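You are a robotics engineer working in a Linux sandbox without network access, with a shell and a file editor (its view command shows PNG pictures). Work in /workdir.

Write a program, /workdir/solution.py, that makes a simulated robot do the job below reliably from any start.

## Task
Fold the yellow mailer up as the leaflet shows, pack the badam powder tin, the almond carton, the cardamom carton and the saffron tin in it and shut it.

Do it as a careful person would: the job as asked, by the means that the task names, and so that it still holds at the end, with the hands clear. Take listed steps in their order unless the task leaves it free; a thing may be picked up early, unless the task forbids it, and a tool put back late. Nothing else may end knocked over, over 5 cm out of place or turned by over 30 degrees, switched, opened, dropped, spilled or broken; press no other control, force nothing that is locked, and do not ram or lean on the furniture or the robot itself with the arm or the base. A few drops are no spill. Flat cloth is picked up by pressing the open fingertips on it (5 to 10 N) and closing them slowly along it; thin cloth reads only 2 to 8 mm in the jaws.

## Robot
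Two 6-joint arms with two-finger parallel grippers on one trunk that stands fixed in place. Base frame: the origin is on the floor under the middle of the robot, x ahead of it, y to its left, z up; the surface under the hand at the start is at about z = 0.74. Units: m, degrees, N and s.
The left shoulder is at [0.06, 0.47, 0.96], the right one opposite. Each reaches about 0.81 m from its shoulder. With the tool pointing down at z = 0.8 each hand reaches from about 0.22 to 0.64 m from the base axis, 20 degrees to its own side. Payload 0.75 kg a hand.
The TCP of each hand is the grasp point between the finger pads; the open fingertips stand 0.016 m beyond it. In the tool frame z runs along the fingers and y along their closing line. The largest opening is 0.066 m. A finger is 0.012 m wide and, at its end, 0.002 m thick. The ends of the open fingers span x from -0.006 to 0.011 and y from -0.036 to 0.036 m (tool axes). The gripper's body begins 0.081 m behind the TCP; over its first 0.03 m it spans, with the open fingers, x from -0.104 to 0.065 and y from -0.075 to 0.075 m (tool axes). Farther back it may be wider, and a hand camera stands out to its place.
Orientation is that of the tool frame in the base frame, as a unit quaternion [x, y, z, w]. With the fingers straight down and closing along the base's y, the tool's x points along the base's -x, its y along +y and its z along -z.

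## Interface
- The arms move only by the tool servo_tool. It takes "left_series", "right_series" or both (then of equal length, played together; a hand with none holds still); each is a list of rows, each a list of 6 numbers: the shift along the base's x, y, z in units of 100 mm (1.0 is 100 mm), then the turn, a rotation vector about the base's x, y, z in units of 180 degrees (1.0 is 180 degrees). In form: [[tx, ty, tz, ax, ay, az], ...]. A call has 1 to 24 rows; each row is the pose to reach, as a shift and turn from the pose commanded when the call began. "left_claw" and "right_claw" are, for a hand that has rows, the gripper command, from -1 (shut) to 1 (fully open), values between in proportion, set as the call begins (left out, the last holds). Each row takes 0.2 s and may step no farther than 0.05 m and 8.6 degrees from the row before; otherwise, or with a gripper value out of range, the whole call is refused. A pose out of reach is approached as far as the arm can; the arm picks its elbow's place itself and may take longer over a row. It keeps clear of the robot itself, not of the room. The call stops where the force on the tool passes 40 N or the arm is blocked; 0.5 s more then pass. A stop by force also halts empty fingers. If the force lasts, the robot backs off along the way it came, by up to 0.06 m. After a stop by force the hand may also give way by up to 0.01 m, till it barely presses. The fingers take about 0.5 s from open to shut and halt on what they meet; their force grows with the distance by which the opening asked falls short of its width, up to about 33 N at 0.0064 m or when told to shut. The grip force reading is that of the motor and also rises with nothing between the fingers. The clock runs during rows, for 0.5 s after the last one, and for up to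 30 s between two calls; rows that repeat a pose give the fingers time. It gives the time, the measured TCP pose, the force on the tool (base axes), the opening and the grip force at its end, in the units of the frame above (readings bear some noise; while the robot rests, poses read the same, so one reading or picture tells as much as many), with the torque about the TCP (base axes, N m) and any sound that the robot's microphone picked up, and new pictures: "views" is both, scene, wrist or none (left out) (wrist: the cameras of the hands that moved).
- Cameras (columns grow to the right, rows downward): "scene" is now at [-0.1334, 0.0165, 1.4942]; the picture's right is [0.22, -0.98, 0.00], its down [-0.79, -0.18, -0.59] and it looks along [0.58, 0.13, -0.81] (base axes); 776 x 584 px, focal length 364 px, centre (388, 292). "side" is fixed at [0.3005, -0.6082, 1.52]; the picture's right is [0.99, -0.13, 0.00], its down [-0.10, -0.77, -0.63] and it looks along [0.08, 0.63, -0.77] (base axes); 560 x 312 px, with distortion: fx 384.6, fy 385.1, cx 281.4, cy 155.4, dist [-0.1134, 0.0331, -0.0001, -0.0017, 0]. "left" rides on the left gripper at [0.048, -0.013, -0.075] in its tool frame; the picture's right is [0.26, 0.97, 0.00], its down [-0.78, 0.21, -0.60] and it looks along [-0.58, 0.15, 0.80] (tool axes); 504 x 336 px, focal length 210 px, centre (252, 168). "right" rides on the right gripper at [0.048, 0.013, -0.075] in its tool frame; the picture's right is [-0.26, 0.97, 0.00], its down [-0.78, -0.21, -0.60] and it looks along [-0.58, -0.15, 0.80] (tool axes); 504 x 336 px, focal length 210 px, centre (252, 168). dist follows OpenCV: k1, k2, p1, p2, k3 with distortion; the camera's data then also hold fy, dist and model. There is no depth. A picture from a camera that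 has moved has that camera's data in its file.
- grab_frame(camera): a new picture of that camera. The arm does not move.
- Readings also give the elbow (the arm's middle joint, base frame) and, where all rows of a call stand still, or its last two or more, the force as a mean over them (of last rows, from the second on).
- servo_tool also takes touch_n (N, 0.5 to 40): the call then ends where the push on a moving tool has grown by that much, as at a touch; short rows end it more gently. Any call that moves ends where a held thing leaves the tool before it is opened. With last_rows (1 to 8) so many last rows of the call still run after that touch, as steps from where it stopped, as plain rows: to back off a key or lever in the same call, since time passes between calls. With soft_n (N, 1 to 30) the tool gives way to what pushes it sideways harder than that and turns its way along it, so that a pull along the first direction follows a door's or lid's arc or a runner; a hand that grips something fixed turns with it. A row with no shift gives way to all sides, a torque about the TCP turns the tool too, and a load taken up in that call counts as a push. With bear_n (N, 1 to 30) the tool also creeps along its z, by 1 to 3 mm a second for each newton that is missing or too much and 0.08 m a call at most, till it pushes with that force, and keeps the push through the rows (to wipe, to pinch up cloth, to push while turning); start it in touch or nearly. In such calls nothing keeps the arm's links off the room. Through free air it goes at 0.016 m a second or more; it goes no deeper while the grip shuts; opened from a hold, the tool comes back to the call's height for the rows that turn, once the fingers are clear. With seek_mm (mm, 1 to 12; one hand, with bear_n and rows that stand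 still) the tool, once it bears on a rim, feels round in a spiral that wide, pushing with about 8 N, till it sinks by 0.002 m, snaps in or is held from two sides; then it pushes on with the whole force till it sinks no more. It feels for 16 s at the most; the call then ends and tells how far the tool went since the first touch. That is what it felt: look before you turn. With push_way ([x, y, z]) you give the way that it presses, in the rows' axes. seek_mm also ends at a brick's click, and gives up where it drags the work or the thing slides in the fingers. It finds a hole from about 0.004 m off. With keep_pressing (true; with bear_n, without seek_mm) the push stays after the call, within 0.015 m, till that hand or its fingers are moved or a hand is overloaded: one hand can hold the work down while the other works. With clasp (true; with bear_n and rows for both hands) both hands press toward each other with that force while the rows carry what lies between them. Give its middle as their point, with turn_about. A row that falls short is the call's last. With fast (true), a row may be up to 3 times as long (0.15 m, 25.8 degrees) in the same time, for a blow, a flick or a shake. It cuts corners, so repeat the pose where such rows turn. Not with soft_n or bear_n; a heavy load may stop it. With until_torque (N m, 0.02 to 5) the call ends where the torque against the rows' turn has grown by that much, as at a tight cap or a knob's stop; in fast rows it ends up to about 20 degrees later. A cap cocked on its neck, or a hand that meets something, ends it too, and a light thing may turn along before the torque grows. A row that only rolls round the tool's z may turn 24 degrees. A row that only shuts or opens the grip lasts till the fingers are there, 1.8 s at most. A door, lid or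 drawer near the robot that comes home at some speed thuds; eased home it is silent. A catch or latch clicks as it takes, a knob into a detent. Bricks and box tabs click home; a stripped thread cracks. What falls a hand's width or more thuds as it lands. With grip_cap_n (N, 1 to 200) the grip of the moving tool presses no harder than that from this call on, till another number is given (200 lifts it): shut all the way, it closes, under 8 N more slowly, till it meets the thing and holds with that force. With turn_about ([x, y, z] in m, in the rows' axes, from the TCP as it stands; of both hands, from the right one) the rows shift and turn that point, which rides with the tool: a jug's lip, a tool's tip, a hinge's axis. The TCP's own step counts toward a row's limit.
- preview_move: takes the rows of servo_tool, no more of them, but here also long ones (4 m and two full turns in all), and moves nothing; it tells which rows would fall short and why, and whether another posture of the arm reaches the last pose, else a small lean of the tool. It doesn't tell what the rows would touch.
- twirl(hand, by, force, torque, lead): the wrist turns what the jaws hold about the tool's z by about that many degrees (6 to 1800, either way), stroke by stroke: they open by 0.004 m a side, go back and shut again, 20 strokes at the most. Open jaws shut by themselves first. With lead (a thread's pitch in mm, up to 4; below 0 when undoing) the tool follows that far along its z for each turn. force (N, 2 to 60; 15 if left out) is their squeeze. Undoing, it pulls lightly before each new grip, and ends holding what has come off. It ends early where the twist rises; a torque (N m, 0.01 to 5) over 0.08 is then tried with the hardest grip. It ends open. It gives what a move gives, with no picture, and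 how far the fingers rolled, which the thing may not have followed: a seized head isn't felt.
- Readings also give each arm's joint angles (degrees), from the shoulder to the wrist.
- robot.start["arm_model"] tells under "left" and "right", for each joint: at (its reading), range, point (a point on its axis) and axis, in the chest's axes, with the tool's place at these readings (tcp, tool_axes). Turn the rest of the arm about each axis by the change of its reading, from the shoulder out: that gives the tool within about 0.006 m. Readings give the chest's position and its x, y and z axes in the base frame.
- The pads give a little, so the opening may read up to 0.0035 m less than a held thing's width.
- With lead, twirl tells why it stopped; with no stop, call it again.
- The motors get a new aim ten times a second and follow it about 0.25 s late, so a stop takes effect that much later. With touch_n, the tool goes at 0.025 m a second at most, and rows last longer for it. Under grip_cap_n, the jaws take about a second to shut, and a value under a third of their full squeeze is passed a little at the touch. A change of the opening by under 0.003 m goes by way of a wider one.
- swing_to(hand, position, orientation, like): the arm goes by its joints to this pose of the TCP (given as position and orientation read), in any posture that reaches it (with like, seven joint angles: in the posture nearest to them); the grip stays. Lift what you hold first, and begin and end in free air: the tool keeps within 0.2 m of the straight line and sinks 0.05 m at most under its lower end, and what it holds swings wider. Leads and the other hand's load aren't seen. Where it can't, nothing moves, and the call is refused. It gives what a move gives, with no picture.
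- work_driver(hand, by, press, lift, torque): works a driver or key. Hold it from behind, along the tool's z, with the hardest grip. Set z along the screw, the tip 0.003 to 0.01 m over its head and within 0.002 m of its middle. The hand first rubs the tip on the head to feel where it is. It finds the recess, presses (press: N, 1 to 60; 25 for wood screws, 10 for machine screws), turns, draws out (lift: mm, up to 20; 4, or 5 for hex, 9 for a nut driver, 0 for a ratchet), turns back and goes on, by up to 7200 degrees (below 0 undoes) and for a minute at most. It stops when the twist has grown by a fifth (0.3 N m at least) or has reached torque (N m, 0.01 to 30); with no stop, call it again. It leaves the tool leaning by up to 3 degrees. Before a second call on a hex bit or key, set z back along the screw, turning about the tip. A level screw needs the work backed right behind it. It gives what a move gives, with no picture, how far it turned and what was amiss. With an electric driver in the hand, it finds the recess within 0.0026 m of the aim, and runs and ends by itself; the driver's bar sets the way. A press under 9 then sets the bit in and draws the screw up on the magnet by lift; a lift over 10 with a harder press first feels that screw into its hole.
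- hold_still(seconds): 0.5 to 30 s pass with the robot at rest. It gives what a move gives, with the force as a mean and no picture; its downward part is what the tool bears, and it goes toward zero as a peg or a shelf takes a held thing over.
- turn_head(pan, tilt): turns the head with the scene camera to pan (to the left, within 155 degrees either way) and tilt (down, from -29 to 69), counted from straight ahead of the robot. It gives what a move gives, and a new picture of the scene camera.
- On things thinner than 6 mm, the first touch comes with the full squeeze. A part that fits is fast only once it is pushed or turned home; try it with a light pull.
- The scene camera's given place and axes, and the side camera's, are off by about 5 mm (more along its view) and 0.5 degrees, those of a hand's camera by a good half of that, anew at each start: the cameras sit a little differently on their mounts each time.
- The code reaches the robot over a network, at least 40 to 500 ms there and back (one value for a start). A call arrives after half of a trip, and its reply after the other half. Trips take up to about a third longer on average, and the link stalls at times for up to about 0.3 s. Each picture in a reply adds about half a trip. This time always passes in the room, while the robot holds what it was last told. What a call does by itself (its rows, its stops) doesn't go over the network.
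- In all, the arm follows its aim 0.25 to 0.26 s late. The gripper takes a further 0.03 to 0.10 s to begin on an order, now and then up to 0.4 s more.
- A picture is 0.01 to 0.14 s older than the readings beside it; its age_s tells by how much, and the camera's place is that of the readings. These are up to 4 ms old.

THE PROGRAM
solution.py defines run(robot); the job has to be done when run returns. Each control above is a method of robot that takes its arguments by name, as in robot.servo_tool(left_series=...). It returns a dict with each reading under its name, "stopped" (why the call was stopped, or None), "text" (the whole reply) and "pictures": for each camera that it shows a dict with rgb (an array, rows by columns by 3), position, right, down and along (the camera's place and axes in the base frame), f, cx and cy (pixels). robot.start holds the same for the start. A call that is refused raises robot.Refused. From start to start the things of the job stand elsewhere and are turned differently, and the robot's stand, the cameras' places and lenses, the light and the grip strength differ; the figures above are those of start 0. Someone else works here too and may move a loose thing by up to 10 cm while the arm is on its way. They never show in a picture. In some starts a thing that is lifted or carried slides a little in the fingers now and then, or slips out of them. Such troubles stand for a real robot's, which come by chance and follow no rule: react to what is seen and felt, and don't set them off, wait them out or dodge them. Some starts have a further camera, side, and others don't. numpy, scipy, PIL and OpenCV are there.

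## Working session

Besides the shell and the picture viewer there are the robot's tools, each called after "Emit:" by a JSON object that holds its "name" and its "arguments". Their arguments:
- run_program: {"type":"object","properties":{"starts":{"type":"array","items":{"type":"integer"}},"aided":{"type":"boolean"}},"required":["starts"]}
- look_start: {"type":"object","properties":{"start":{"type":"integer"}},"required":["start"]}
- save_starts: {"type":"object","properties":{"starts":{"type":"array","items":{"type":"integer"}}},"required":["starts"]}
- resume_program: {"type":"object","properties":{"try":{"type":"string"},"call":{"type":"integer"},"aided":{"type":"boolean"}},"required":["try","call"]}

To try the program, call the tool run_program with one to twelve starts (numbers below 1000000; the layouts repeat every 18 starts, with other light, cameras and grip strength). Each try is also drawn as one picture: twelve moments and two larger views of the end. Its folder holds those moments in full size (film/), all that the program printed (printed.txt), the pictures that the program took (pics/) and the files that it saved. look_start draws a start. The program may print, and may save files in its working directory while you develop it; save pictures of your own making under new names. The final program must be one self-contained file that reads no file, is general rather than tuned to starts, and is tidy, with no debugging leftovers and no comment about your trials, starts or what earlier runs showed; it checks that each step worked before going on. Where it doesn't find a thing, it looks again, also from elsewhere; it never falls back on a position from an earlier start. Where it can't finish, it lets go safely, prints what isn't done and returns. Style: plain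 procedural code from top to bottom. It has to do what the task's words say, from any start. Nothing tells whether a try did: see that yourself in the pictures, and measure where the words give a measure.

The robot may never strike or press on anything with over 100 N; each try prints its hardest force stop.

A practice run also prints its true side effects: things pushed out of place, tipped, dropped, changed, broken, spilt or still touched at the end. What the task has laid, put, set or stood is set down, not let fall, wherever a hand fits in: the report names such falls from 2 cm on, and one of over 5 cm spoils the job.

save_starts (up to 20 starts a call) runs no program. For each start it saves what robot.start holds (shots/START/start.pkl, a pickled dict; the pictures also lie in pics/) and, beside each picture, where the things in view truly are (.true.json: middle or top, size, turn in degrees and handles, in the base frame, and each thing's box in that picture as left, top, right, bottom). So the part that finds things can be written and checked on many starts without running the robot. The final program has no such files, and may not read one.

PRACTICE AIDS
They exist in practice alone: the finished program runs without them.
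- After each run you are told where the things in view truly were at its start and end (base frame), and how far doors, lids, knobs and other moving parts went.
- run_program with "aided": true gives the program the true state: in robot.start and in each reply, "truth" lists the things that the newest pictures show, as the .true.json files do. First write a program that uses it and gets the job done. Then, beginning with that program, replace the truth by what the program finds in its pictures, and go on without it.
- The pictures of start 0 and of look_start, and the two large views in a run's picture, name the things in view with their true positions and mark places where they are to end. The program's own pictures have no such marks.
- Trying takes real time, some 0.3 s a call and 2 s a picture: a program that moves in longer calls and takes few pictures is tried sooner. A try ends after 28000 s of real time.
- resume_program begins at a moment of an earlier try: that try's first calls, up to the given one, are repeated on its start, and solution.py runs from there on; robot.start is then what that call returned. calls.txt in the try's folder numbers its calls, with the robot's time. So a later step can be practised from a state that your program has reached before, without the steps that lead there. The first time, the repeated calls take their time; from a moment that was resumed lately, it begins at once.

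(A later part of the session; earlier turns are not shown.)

```bash
cd /workdir; tail -n 45 runs/069*/out.txt | cut -c1-200
```

```text
==> runs/069_start0/out.txt <==
162 130 rlw:-6 x:370 | r off 4 1 9 F7 w2.0 
163 157 lbe:-4 x:373 | r off 2 2 9 F14 w2.3 
168 back lbe:-7 l:1 rbe:-2 rlw:-0 
170 LOOK q0.86 e[-1.6 -0.2  0.4] lfe 42/10,liw -5/0,rfe 3/-1,riw -5/-0;  
MARK 170 slide 435
177 LOOK q0.94 e[-1.5 -0.4  0.1] lfe 46/10,liw -6/0,riw -5/-0; x:430 y:5 yaw:-1 
MARK 177 right front ear
180 held bw:78 
183 front fw:83 rfe:48 | r off 0 2 1 F13 w0.0 
184 front fw:62 rfe:128 | r off 3 1 3 F13 w0.0 
189 LOOK q0.94 e[-2.  -0.4  0.4] lfe 51/10,liw -6/0,rfe 81/76,riw -6/-0; rfe:76 
MARK 189 right back ear
192 held  
195 back bw:82 rbe:37 | r off 6 0 3 F16 w0.1 
196 back rbe:133 | r off 2 -1 3 F12 w0.1 
201 LOOK q0.94 e[-1.2 -0.4  0. ] lfe 51/10,liw -6/0,rfe 81/76,riw -5/-0; bw:78 rbe:80 
MARK 201 left front ear
204 held  
207 front fw:78 lfe:48 | l off -1 -1 0 F13 w0.0 
208 front fw:62 lfe:127 | l off 3 0 2 F13 w0.0 
213 LOOK q0.93 e[-1.5 -0.6  0.1] lfe 81/76,liw -7/0,rfe 81/76,riw -5/-0; lfe:76 
MARK 213 left back ear
216 held  
219 back bw:81 lbe:38 | l off 4 2 4 F16 w0.2 
220 back bw:79 lbe:132 | l off 4 0 4 F14 w0.2 
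225 LOOK q0.92 e[-1.7  0.4  0.3] lfe 68/75,liw -6/0,rfe 68/76; bw:77 lbe:79 y:3 
MARK 225 left outer wall
232 curled  | l off 3 -1 3 F14 w47.7 
233 rest  
235 under  | l off 3 0 2 F8 w47.7 
237 lifted  | l off 1 -1 2 F14 w47.7 
241 LOOK q0.94 e[-1.6 -0.2  0. ] lfe 69/75,liw -6/-0;  
MARK 241 left outer wall
248 curled  | l off 2 -1 2 F15 w47.8 
249 rest  
251 under  | l off 2 -1 1 F8 w47.8 
253 lifted  | l off 1 -2 2 F14 w47.8 
257 LOOK q0.91 e[-1.8 -0.  -0.2] lfe 69/75,liw -6/0;  
MARK 257 left outer wall
264 curled  | l off 1 -1 3 F14 w47.7 
265 rest  
267 under  | l off 4 -1 3 F8 w47.7 
269 lifted  | l off 1 -1 4 F14 w47.7 
273 LOOK q0.91 e[-1.1 -0.4  0.5] lfe 70/75,liw -7/-0;  
ERR left outer wall

==> runs/069_start10/out.txt <==
220 lifted lbe:89 lfe:89 liw:38 low:88 lwt:16 | l off 3 -1 5 F16 w47.8 
224 LOOK q0.97 e[-0.7 -0.3  0.1] lfe 77/83,lwt 13/6,liw 13/18,rfe 79/84,rwt -4/1; lfe:83 liw:18 low:41 lwt:6 
MARK 224 front wall
230 front fw:92 lbe:80 lfe:88 low:39 x:428 | l off -6 -2 1 F22 w0.0 
234 LOOK q0.95 e[-1.2 -0.  -0. ] lfe 75/86,lwt 15/6,liw 10/18,rfe 78/84,rwt -5/1; fw:90 lfe:86 
MARK 234 back wall
240 back bw:90 lbe:87 llw:3 | l off 3 0 3 F21 w0.0 
244 LOOK q0.95 e[-1.2  0.1 -0.1] lfe 74/86,lwt 18/6,liw 6/18,rfe 77/84,rwt -6/1; bw:85 lbe:80 llw:2 low:38 
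MARK 244 left outer wall
249 level bw:81 lbe:92 lfe:90 liw:40 low:90 lwt:46 | l off 4 0 4 F16 w54.0 
251 41 lbe:94 liw:45 lwt:74 | l off 4 -2 7 F19 w41.1 
252 37 bw:83 liw:61 | l off 6 -2 8 F11 w38.1 
253 28 lbe:92 liw:74 lwt:78 | l off 7 -2 7 F10 w28.7 
254 STOP stopped in row 1 (left hand): the held thing left the tool; the commanded pose is now the 
255 20 lbe:89 liw:91 lwt:75 | l off 5 -1 4 F18 w19.9 
256 tab v101.8 z2.8 g33 fw:87 liw:111 lwt:69 y:-13 | l off 5 -1 3 F19 w8.2 
257 tab v95.4 z3.3 g2 liw:106 | l off 3 -1 3 F15 w15.5 
258 tab v101.9 z2.8 g33 liw:110 | l off 3 -1 3 F10 w8.1 
259 tab v101.9 z2.8 g4  | l off 3 0 3 F4 w9.0 
260 tab v101.8 z2.7 g4  | l off 0 0 -1 F12 w9.4 
261 tab v93.9 z3.7 g0 liw:106 lwt:67 | l off -3 4 -7 F9 w30.5 
264 tab v83.6 z68.6 g24 lfe:85 liw:77 low:52 lwt:41 | l off 1 -2 2 F30 w0.0 
269 LOOK q0.89 e[-0.6  0.1 -0. ] lfe 77/84,lwt 50/42,liw 138/64,rfe 78/84,rwt -6/1; lbe:82 liw:64 low:49 
MARK 269 left outer wall
274 level lbe:89 liw:70 low:55 lwt:47 | l off 2 -2 7 F18 w53.8 
276 41 bw:87 lbe:109 lfe:90 liw:65 low:66 lwt:52 | l off 3 -7 24 F32 w41.8 
277 37 bw:92 lbe:125 lfe:88 liw:56 low:74 lwt:60 | l off 4 -16 38 F38 w37.5 
278 STOP stopped in row 2 (left hand): the force on the tool passed its limit at 43 N (the readings
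278 stopped in row 2 (left hand): the force on the tool passed its limit a lbe:98 liw:66 lwt:52 
285 LOOK q0.92 e[-0.7  0.7 -0. ] lfe 80/84,lwt 49/42,liw 56/64,rfe 77/83,rwt -6/1; bw:85 lbe:83 lfe:84 liw:64 low:51 lwt:42 x:426 
MARK 285 left outer wall
290 level fw:86 lbe:91 liw:69 low:58 lwt:48 | l off 3 -2 8 F18 w53.8 
292 41 bw:90 fw:87 lbe:118 lfe:101 liw:62 low:73 lwt:54 | l off 4 -11 24 F26 w41.0 
293 37 bw:86 fw:92 lbe:89 lfe:115 low:82 | l off 4 -21 37 F34 w37.2 
294 28  | l off 5 -24 41 F39 w28.0 
295 20 lfe:110 liw:65 low:81 | l off 6 -23 40 F22 w19.3 
296 tab v56.2 z42.6 g23 lfe:103 liw:79 lwt:45 | l off 7 -21 34 F21 w0.1 
297 tab v57.6 z40.6 g0 lfe:95 liw:89 lwt:37 y:-10 | l off 7 -24 35 F25 w13.3 
298 tab v58.0 z37.5 g25 lfe:89 liw:90 low:82 | l off 6 -19 32 F17 w0.1 
299 tab v58.2 z37.1 g25  | l off 6 -19 32 F16 w0.1 
300 tab v61.7 z30.6 g25 liw:111 low:85 lwt:22 | l off 6 -18 29 F23 w0.1 
301 tab v74.2 z14.1 g0 low:88 lwt:40 x:423 y:-1 | l off 0 -21 22 F14 w27.9 
304 tab v88.1 z69.1 g26 fw:90 lbe:83 lfe:87 liw:82 low:48 lwt:37 x:420 y:1 | l off 2 -4 3 F25 w0.0 
307 LOOK q0.86 e[-0.6 -0.  -0.1] lfe 80/87,lwt 7/39,liw 98/65,rfe 77/83,rwt -7/0; liw:65 lwt:39 y:3 
ERR left outer wall

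==> runs/069_start5/out.txt <==
MARK 19 aside almond carton
21 almo [ 0.4 -1.6 -0.3] c0.71 t0.21
22 almo [-0.6 -1.6 -2.3] c0.66 t0.19
24 picked x:323 y:-87 yaw:-30 | l off 4 -1 4 F7 w45.3 
28 set  | l off 2 0 5 F10 w45.3 
MARK 33 aside badam powder tin
35 bada [ 0.5 -1.6  0. ] c1.13 t0.24
36 bada [-0.5 -0.6  0. ] c1.09 t0.23
38 picked  | l off 3 -2 2 F10 w54.5 
42 set  | l off 3 1 3 F11 w54.5 
MARK 47 slide 338
49 right hand out of reach, approached as far as the arm can row 11 (row 11: the arm would meet the robot's body; short by 0.01 m and 0.0 degrees)
49 a pose was out of reach  
50 right hand out of reach, approached as far as the arm can row 1 (row 1: the arm would meet the robot's body; short by 0.004 m and 0.0 degrees)
ERR a pose was out of reach

==> runs/069_start8/out.txt <==
MARK 19 aside almond carton
20 almo [-0.1 -1.  -0.3] c0.84 t0.24
21 almo [-0.1 -1.  -0.3] c0.77 t0.23
23 picked x:350 y:30 yaw:26 | l off 1 -2 0 F7 w44.8 
27 set  | l off 2 -2 1 F4 w44.8 
MARK 31 aside cardamom carton
32 card [-0.1  0.8 -0.3] c0.94 t0.25
33 card [ 0.9  0.8 -0.3] c0.88 t0.24
35 picked  | r off 2 0 0 F8 w38.6 
39 set  | r off 2 -1 1 F6 w38.6 
MARK 44 aside saffron tin
46 saff [-0.7  0.9 -0. ] c1.06 t0.43
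47 saff [ 0.3  0.9 -0. ] c1.06 t0.43
49 picked  | r off 6 -1 6 F12 w35.8 
53 set  | r off 4 0 6 F15 w35.7 
MARK 58 slide 338
66 LOOK q0.97 e[-0.1  0.  -0. ] ; x:352 y:16 yaw:19 
MARK 66 slide 338
73 LOOK q0.99 e[-0.4 -0.2 -0. ] ; x:347 y:14 yaw:15 
MARK 73 slide 338
80 LOOK q0.98 e[-0.2  0.2  0. ] ; y:11 yaw:13 
ERR slide 338
```

```bash
cd /workdir; wc -l src/*.py; cat work/full.sh work/mk.sh work/ed.py
```

```text
  256 src/a_arm.py
   77 src/b_card.py
  189 src/c_see.py
  186 src/d_goods.py
   73 src/dev.py
  234 src/e_fold.py
   76 src/g_lid.py
   90 src/h_job.py
 1181 total
#!/bin/bash
/workdir/work/mk.sh <<'E'
def main(robot):
    note(robot.start);begin(robot);prepare();fold_walls();fold_sides();pack_goods();shut();print('DONE')
E
#!/bin/bash
# usage: work/mk.sh < main.py  : builds a development solution.py from src/
cd /workdir; cat src/[a-z]_*.py src/dev.py - > solution.py; python3 -c "import ast;ast.parse(open('solution.py').read())"
def sub(f,*pairs):
    f='/workdir/src/'+f+'.py';s=open(f).read()
    for a,b in pairs:
        assert a in s,(f,a)
        s=s.replace(a,b)
    open(f,'w').write(s)
def redef(f,text):
    import re
    f='/workdir/src/'+f+'.py';s=open(f).read()
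    for block in re.split(r'(?m)^(?=def )',text):
        if not block.strip(): continue
        name=re.match(r'def (\w+)',block)[1];block=block.rstrip()+'\n\n\n'
        m=re.search(r'(?ms)^def %s\(.*?(?=^\S|\Z)'%name+'',s.replace('def '+name+'(','def '+name+'(',1))
        if m: s=s[:m.start()]+block+s[m.end():];last=m.start()+len(block)
        else:
            last=locals().get('last',len(s));s=s[:last]+block+s[last:];last+=len(block)
    open(f,'w').write(s)
```

```bash
cd /workdir; cat src/a_arm.py src/b_card.py
```

```text
import re

import cv2
import numpy as np
from scipy.optimize import least_squares
from scipy.spatial.transform import Rotation

SIDE = {'left': 1, 'right': -1}
OTHER = {'left': 'right', 'right': 'left'}
TABLE = 740.0
UPPER_ARM, FOREARM, HAND = np.array([59.6, 0, 300]), 300.0, 199.8
JOINT_STIFFNESS = np.array([130, 125, 200, 60, 60, 20])
TIP = np.array([2.5, 0, 16])
UP, PUSH = np.eye(7)[[2, 6]]
DOWN = np.diag([-1.0, 1, -1])
arm = {'left': {}, 'right': {}}
now = {}


class Failed(Exception):
    pass


def turn(vector):
    return cv2.Rodrigues(np.radians(np.asarray(vector, float)))[0]


def rx(a):
    return turn([a, 0, 0])


def ry(a):
    return turn([0, a, 0])


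def rz(a):
    return turn([0, 0, a])


def turn_vector(R):
    return np.degrees(Rotation.from_matrix(R).as_rotvec())


def wrapped(angle, period=360):
    return (angle + period / 2) % period - period / 2


def forward(hand, q):
    """TCP place and axes at the six joint angles, with each joint's point and axis."""
    s = SIDE[hand]
    shoulder = np.array([60, 470 * s, 960])
    R0 = rz(-s * q[0])
    R1 = R0 @ ry(q[1])
    R2 = R1 @ ry(q[2] - 90)
    R3 = R2 @ rx(-s * q[3])
    R = R3 @ ry(q[4]) @ rx(-s * q[5]) @ ry(90)
    elbow = shoulder + R1 @ UPPER_ARM
    wrist = elbow + FOREARM * R2[:, 0]
    points = np.array([shoulder, shoulder, elbow, wrist, wrist, wrist])
    axes = np.array([[0, 0, -s], R0[:, 1], R0[:, 1], -s * R2[:, 0], R3[:, 1], -s * R[:, 2]])
    return wrist + HAND * R[:, 2], R, points, axes


def inverse(hand, p, R):
    """Joint angles for a TCP pose, or None beyond the arm's reach."""
    s = SIDE[hand]
    w = p - HAND * R[:, 2] - [60, 470 * s, 960]
    d, upper = np.linalg.norm(w), np.linalg.norm(UPPER_ARM)
    if d > upper + FOREARM - 1:
        return None
    heading = np.degrees(np.arctan2(w[1], w[0]))
    rise = np.degrees(np.arcsin(w[2] / d))
    a = np.degrees(np.arccos((upper ** 2 + d * d - FOREARM ** 2) / (2 * upper * d)))
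    b = np.degrees(np.arccos((FOREARM ** 2 + d * d - upper ** 2) / (2 * FOREARM * d)))
    lift = 90 - rise - a - np.degrees(np.arctan2(UPPER_ARM[0], UPPER_ARM[2]))
    rest = (rz(heading) @ ry(b - rise)).T @ R @ ry(-90)
    roll, pitch, spin = Rotation.from_matrix(rest).as_euler('XYX', degrees=True)
    return np.array([-s * heading, lift, 90 + b - rise - lift, -s * roll, pitch, -s * spin])


def sag_and_friction(hand, q, push=0):
    """Degrees by which each joint gives under the arm's weight and a downward push, and by which it sticks."""
    p, R, points, axes = forward(hand, q)
    lever = 2.1 * (points[2] - points[1]) / 300 + (points[3] - points[2]) / 300 + 0.35 * R[:, 2]
    sag = axes @ np.cross(lever, [0, 0, -1]) * [0, 0.63, 0.25, 1.1, 0.1, 0]
    give = np.degrees(np.cross(axes, p + R @ TIP - points)[:, 2] / 1000 * push / JOINT_STIFFNESS)
    return sag + give, [0.15, 0.4, 0.4, 0.13, 0.25, 0.17] + np.array([0, 0.45, 0, 0, 0, 0]) * abs(sag)


def true_tool(hand, q, errors=None):
    """Where the TCP really is at these joint readings."""
    errors = arm[hand]['errors'] if errors is None else errors
    p, R = forward(hand, q + errors[:6])[:2]
    return p + errors[6:9], R


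def axes_of(pose):
    """A pose is the fingertips' x, y, z, the lean of the fingers along x and y, the yaw and the downward push."""
    return turn([pose[4], -pose[3], 0]) @ rz(pose[5]) @ DOWN


def joints_for(hand, pose):
    R, errors = axes_of(pose), arm[hand]['errors']
    q = inverse(hand, pose[:3] - R @ TIP - errors[6:9], R)
    if q is None:
        return None
    q = q - errors[:6]
    return q if max(abs(q[3]), abs(q[5])) < 173 and 3 < q[4] < 125 and q[1] < 70 else None


def read_joints(hand):
    reply = now['reply']
    R = Rotation.from_quat(reply[hand + '_orientation']).as_matrix()
    q = np.delete(reply[hand + '_joint angles'], 2)
    fine = inverse(hand, 1000 * np.array(reply[hand + '_position']), R)
    return fine if fine is not None and abs(fine - q).max() < 0.5 else q


def pose_of(tip, R, near_yaw):
    z = R[:, 2]
    lean = z[:2] / max(np.hypot(*z[:2]), 1e-9) * np.degrees(np.arccos(min(-z[2], 1)))
    level = turn([lean[1], -lean[0], 0]).T @ R @ DOWN
    return np.r_[tip, lean, near_yaw + wrapped(np.degrees(np.arctan2(level[1, 0], level[0, 0])) - near_yaw), 0]


def read_pose(hand):
    p, R = true_tool(hand, read_joints(hand))
    return pose_of(p + R @ TIP, R, arm[hand]['pose'][5])


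def opening(hand):
    return 1000 * now['reply'][hand + '_gripper_width']


def holding_command(hand):
    """About what the robot commands to keep an arm where it stopped."""
    q = read_joints(hand)
    arm[hand]['synced'] = False
    return forward(hand, q - sag_and_friction(hand, q)[0])[:2]


def take_over(hand):
    """Carry on from where the arm is."""
    arm[hand].update(pose=read_pose(hand), q=read_joints(hand), sent=holding_command(hand))


def sync(hand):
    """In free air, command an arm to where it is, so that the pose that rows count from is known again."""
    if not arm[hand]['synced']:
        reply, q = now['reply'], read_joints(hand)
        ask('swing_to', hand=hand, position=reply[hand + '_position'], orientation=reply[hand + '_orientation'], like=reply[hand + '_joint angles'])
        arm[hand].update(sent=forward(hand, q)[:2], synced=True)


def rows_through(paths, step, swing):
    """Commands that take the hands through their waypoints together, with sag and friction made up for."""
    rows = {hand: [] for hand in paths}
    for i in range(1, max(map(len, paths.values()))):
        legs = {hand: path[[min(i - 1, len(path) - 1), min(i, len(path) - 1)]] for hand, path in paths.items()}
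        n = max(max(np.linalg.norm((b - a)[:3]) / step, np.linalg.norm((b - a)[3:]) / swing) for a, b in legs.values())
        for hand, (a, b) in legs.items():
            for pose in np.linspace(a, b, int(n) + 2)[1:]:
                q = joints_for(hand, pose)
                if q is None:
                    raise Failed(f'the {hand} hand cannot reach {pose.round()}')
                last = rows[hand][-1] if rows[hand] else arm[hand]
                play = np.clip(last['play'] + (q - last['q']) / 0.15, -1, 1)
                sag, friction = sag_and_friction(hand, q, pose[6])
                rows[hand].append(dict(pose=pose, q=q, play=play, sent=forward(hand, q - sag + friction * play)[:2]))
                (p0, R0), (p1, R1) = last['sent'], rows[hand][-1]['sent']
                if np.linalg.norm(p1 - p0) > 49 or np.linalg.norm(turn_vector(R1 @ R0.T)) > 8.4:
                    return rows_through(paths, 0.8 * step, 0.8 * swing)
    return rows


def series(hand, rows):
    p0, R0 = arm[hand]['sent']
    return [np.r_[(row['sent'][0] - p0) / 100, turn_vector(row['sent'][1] @ R0.T) / 180].tolist() for row in rows]


def move(paths, step=30, swing=6, dwell=0, grip=None, squeeze=200, views=None):
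    """Take the hands through their waypoints; grip maps a hand to its opening in mm."""
    rows = rows_through({hand: np.vstack([arm[hand]['pose'], path]) for hand, path in paths.items()}, step, swing)
    rows = {hand: mine + mine[-1:] * dwell for hand, mine in rows.items()}
    done, count = 0, len(next(iter(rows.values())))
    while done < count:
        end = min(done + 24, count)
        call = dict(views=views) if views and end == count else {}
        for hand in rows:
            call[hand + '_series'] = series(hand, rows[hand][done:end])
            if grip and hand in grip:
                call.update({hand + '_claw': float(np.clip(grip[hand] / 33 - 1, -1, 1)), 'grip_cap_n': squeeze})
        reply = ask('servo_tool', **call)
        for hand in rows:
            arm[hand].update(rows[hand][end - 1])
        released = re.search(r'row (\d+).*left the tool', reply['stopped'] or '')
        if released:
            end = done + max(int(released[1]) - 2, 0)
            for hand in SIDE:
                rows.setdefault(hand, [{key: arm[hand][key] for key in ('pose', 'q', 'play', 'sent')}] * count)
                arm[hand]['sent'] = holding_command(hand)
        elif reply['stopped'] or any('out of reach' in key for key in reply):
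            for hand in SIDE if reply['stopped'] else rows:
                take_over(hand)
            raise Failed(reply['stopped'] or 'a pose was out of reach')
        done = end


def ask(control, **arguments):
    try:
        reply = getattr(now['robot'], control)(**arguments)
    except now['robot'].Refused as refusal:
        raise Failed(str(refusal))
    if 'clock' in reply:
        now['reply'] = reply
    now['pictures'].update(reply.get('pictures') or {})
    now['clicks'] += str(reply.get('heard')).count('click')
    return reply


def begin(robot):
    now.update({'robot': robot, 'reply': robot.start, 'clicks': 0, 'pictures': {}, 'gains': {}, 'head error': np.zeros(6)})
    for hand in SIDE:
        arm[hand].update(errors=np.zeros(15), play=np.zeros(6), pose=np.zeros(7))
        take_over(hand)
        sync(hand)


def turned(hand, pose):
    """The hand's present pose with the yaw of the given one."""
    return np.r_[arm[hand]['pose'][:5], pose[5], 0]


def press(poses, force=10):
    """Hold the card down with shut fingers."""
    move({hand: [turned(hand, pose), drawn_back(pose, 45) + 35 * UP, pose + 10 * UP] for hand, pose in poses.items()}, grip=dict.fromkeys(poses, 0))
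    move({hand: [pose, pose + force * PUSH] for hand, pose in poses.items()}, step=4, swing=2.5)


def rise(hands, height, **options):
    poses = {hand: arm[hand]['pose'] * (1 - PUSH) for hand in hands}
    move({hand: [pose, pose + UP * max(TABLE + height - pose[2], 0)] for hand, pose in poses.items()}, **options)
    for hand in hands:
        sync(hand)


def drawn_back(pose, distance):
    return pose - np.r_[distance * axes_of(pose)[:, 2], 0, 0, 0, 0]


def let_go(hand, distance=70, width=50):
    pose = arm[hand]['pose']
    move({hand: pose}, grip={hand: width})
    move({hand: drawn_back(pose, distance)})


def panel_table():
    """Each panel's parent, a point of its crease, the way it extends from there, and its outline on the flat blank."""
    def both_halves(half):
        return half + [(u, -v) for u, v in half[::-1]]

    ear = [(70, 104.8), (70, 166.2), (111, 166.2), (124, 142.5), (126.7, 104.8)]
    tabbed = [(-62.8, 178.1), (-60, 238.3), (-47, 238.3), (-46, 241), (-24, 241), (-23, 238.3)]
    panels = {
        'base': (None, (0, 0), (1, 0), both_halves([(-66.5, 108.2), (66.5, 108.2)])),
        'front wall': ('base', (-66.5, 0), (-1, 0), both_halves([(-119, 3), (-123, 8), (-129, 11), (-129, 104.8), (-66.5, 104.8)])),
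        'back wall': ('base', (66.5, 0), (1, 0), both_halves([(66.5, 104.8), (129.1, 104.8)])),
        'lid': ('back wall', (129.1, 0), (1, 0), both_halves([(129.1, 96.8), (259.1, 96.8)])),
        'tuck flap': ('lid', (259.1, 0), (1, 0), both_halves([(259.1, 92), (295, 92), (305, 89.2), (312.2, 82), (315, 72)]))}
    for side, s in SIDE.items():
        for name, parent, outline in (
                ('front ear', 'front wall', [(-u, v) for u, v in ear[::-1]]),
                ('back ear', 'back wall', ear),
                ('lid wing', 'lid', [(132, 96.8), (133.3, 105), (141, 117.7), (160, 134.3), (186, 150), (233.5, 150), (252, 96.8)]),
                ('outer wall', 'base', [(-66.5, 108.2), (-66.5, 171.3), (66.5, 171.3), (66.5, 108.2)]),
                ('wall top', side + ' outer wall', [(-62.8, 171.3), (-62.8, 178.1), (62.8, 178.1), (62.8, 171.3)]),
                ('inner wall', side + ' wall top', tabbed + [(-u, v) for u, v in tabbed[::-1]])):
            panels[f'{side} {name}'] = (parent, (0, s * outline[0][1]), (0, s), [(u, s * v) for u, v in outline[::s]])
    return panels


def rim_of(outline):
    """Points along an outline's longer edges, each on the lower face, on the upper face and a step further along."""
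    corners, rim = np.c_[outline, np.zeros(len(outline))], []
    for a, b in zip(corners, np.roll(corners, -1, 0)):
        length = np.linalg.norm(b - a)
        n = int(length / 5) if length > 7.2 else 0
        rim += [a + (i + 0.5) / n * (b - a) + [[0, 0, 0], [0, 0, CARD], (b - a) / length] for i in range(n)]
    return np.array(rim)


CARD = 2.8
PANELS = panel_table()
RIMS = {name: rim_of(panel[3]) for name, panel in PANELS.items()}
FACES = {name: np.array([[(u, v, w) for u, v in panel[3]] for w in (0, CARD)]) for name, panel in PANELS.items()}
box = dict.fromkeys(['x', 'y', 'yaw', *PANELS], 0.0)


def at(u, v, w, lean_u=0, lean_v=0, yaw=0):
    """A pose given in the mailer's frame: u runs from the base's middle toward the lid, v to the left, w up."""
    R = rz(box['yaw'])
    return np.r_[R @ [u, v, w] + [box['x'], box['y'], TABLE], R[:2, :2] @ [lean_u, lean_v], yaw + box['yaw'], 0]


def on(hand, u, v, w, lean_u=0, lean_v=0, yaw=0):
    """A pose in the mailer's frame as written for the left side, mirrored for the right."""
    s = SIDE[hand]
    return at(u, s * v, w, lean_u, s * lean_v, s * yaw)


def in_box(point):
    return (point[..., :3] - [box['x'], box['y'], TABLE]) @ rz(box['yaw'])


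def panel_frames(state):
    """The turn and shift that take each panel from the flat blank to its place, given the mailer's place and folds."""
    frames = {'base': (rz(state.get('yaw', 0)), np.array([state['x'], state['y'], TABLE]) if 'x' in state else np.zeros(3))}
    for name, (parent, crease, outward, outline) in list(PANELS.items())[1:]:
        R, t = frames[parent]
        bent = R @ turn(state.get(name, 0) * np.array([outward[1], -outward[0], 0]))
        frames[name] = bent, t + (R - bent) @ [*crease, CARD / 2]
    return frames


def placed(points, state):
    frames = panel_frames(state)
    return {name: mine @ frames[name][0].T + frames[name][1] for name, mine in points.items()}


def spot(name, point, angles):
    return placed({name: np.asarray(point)}, angles)[name]
```

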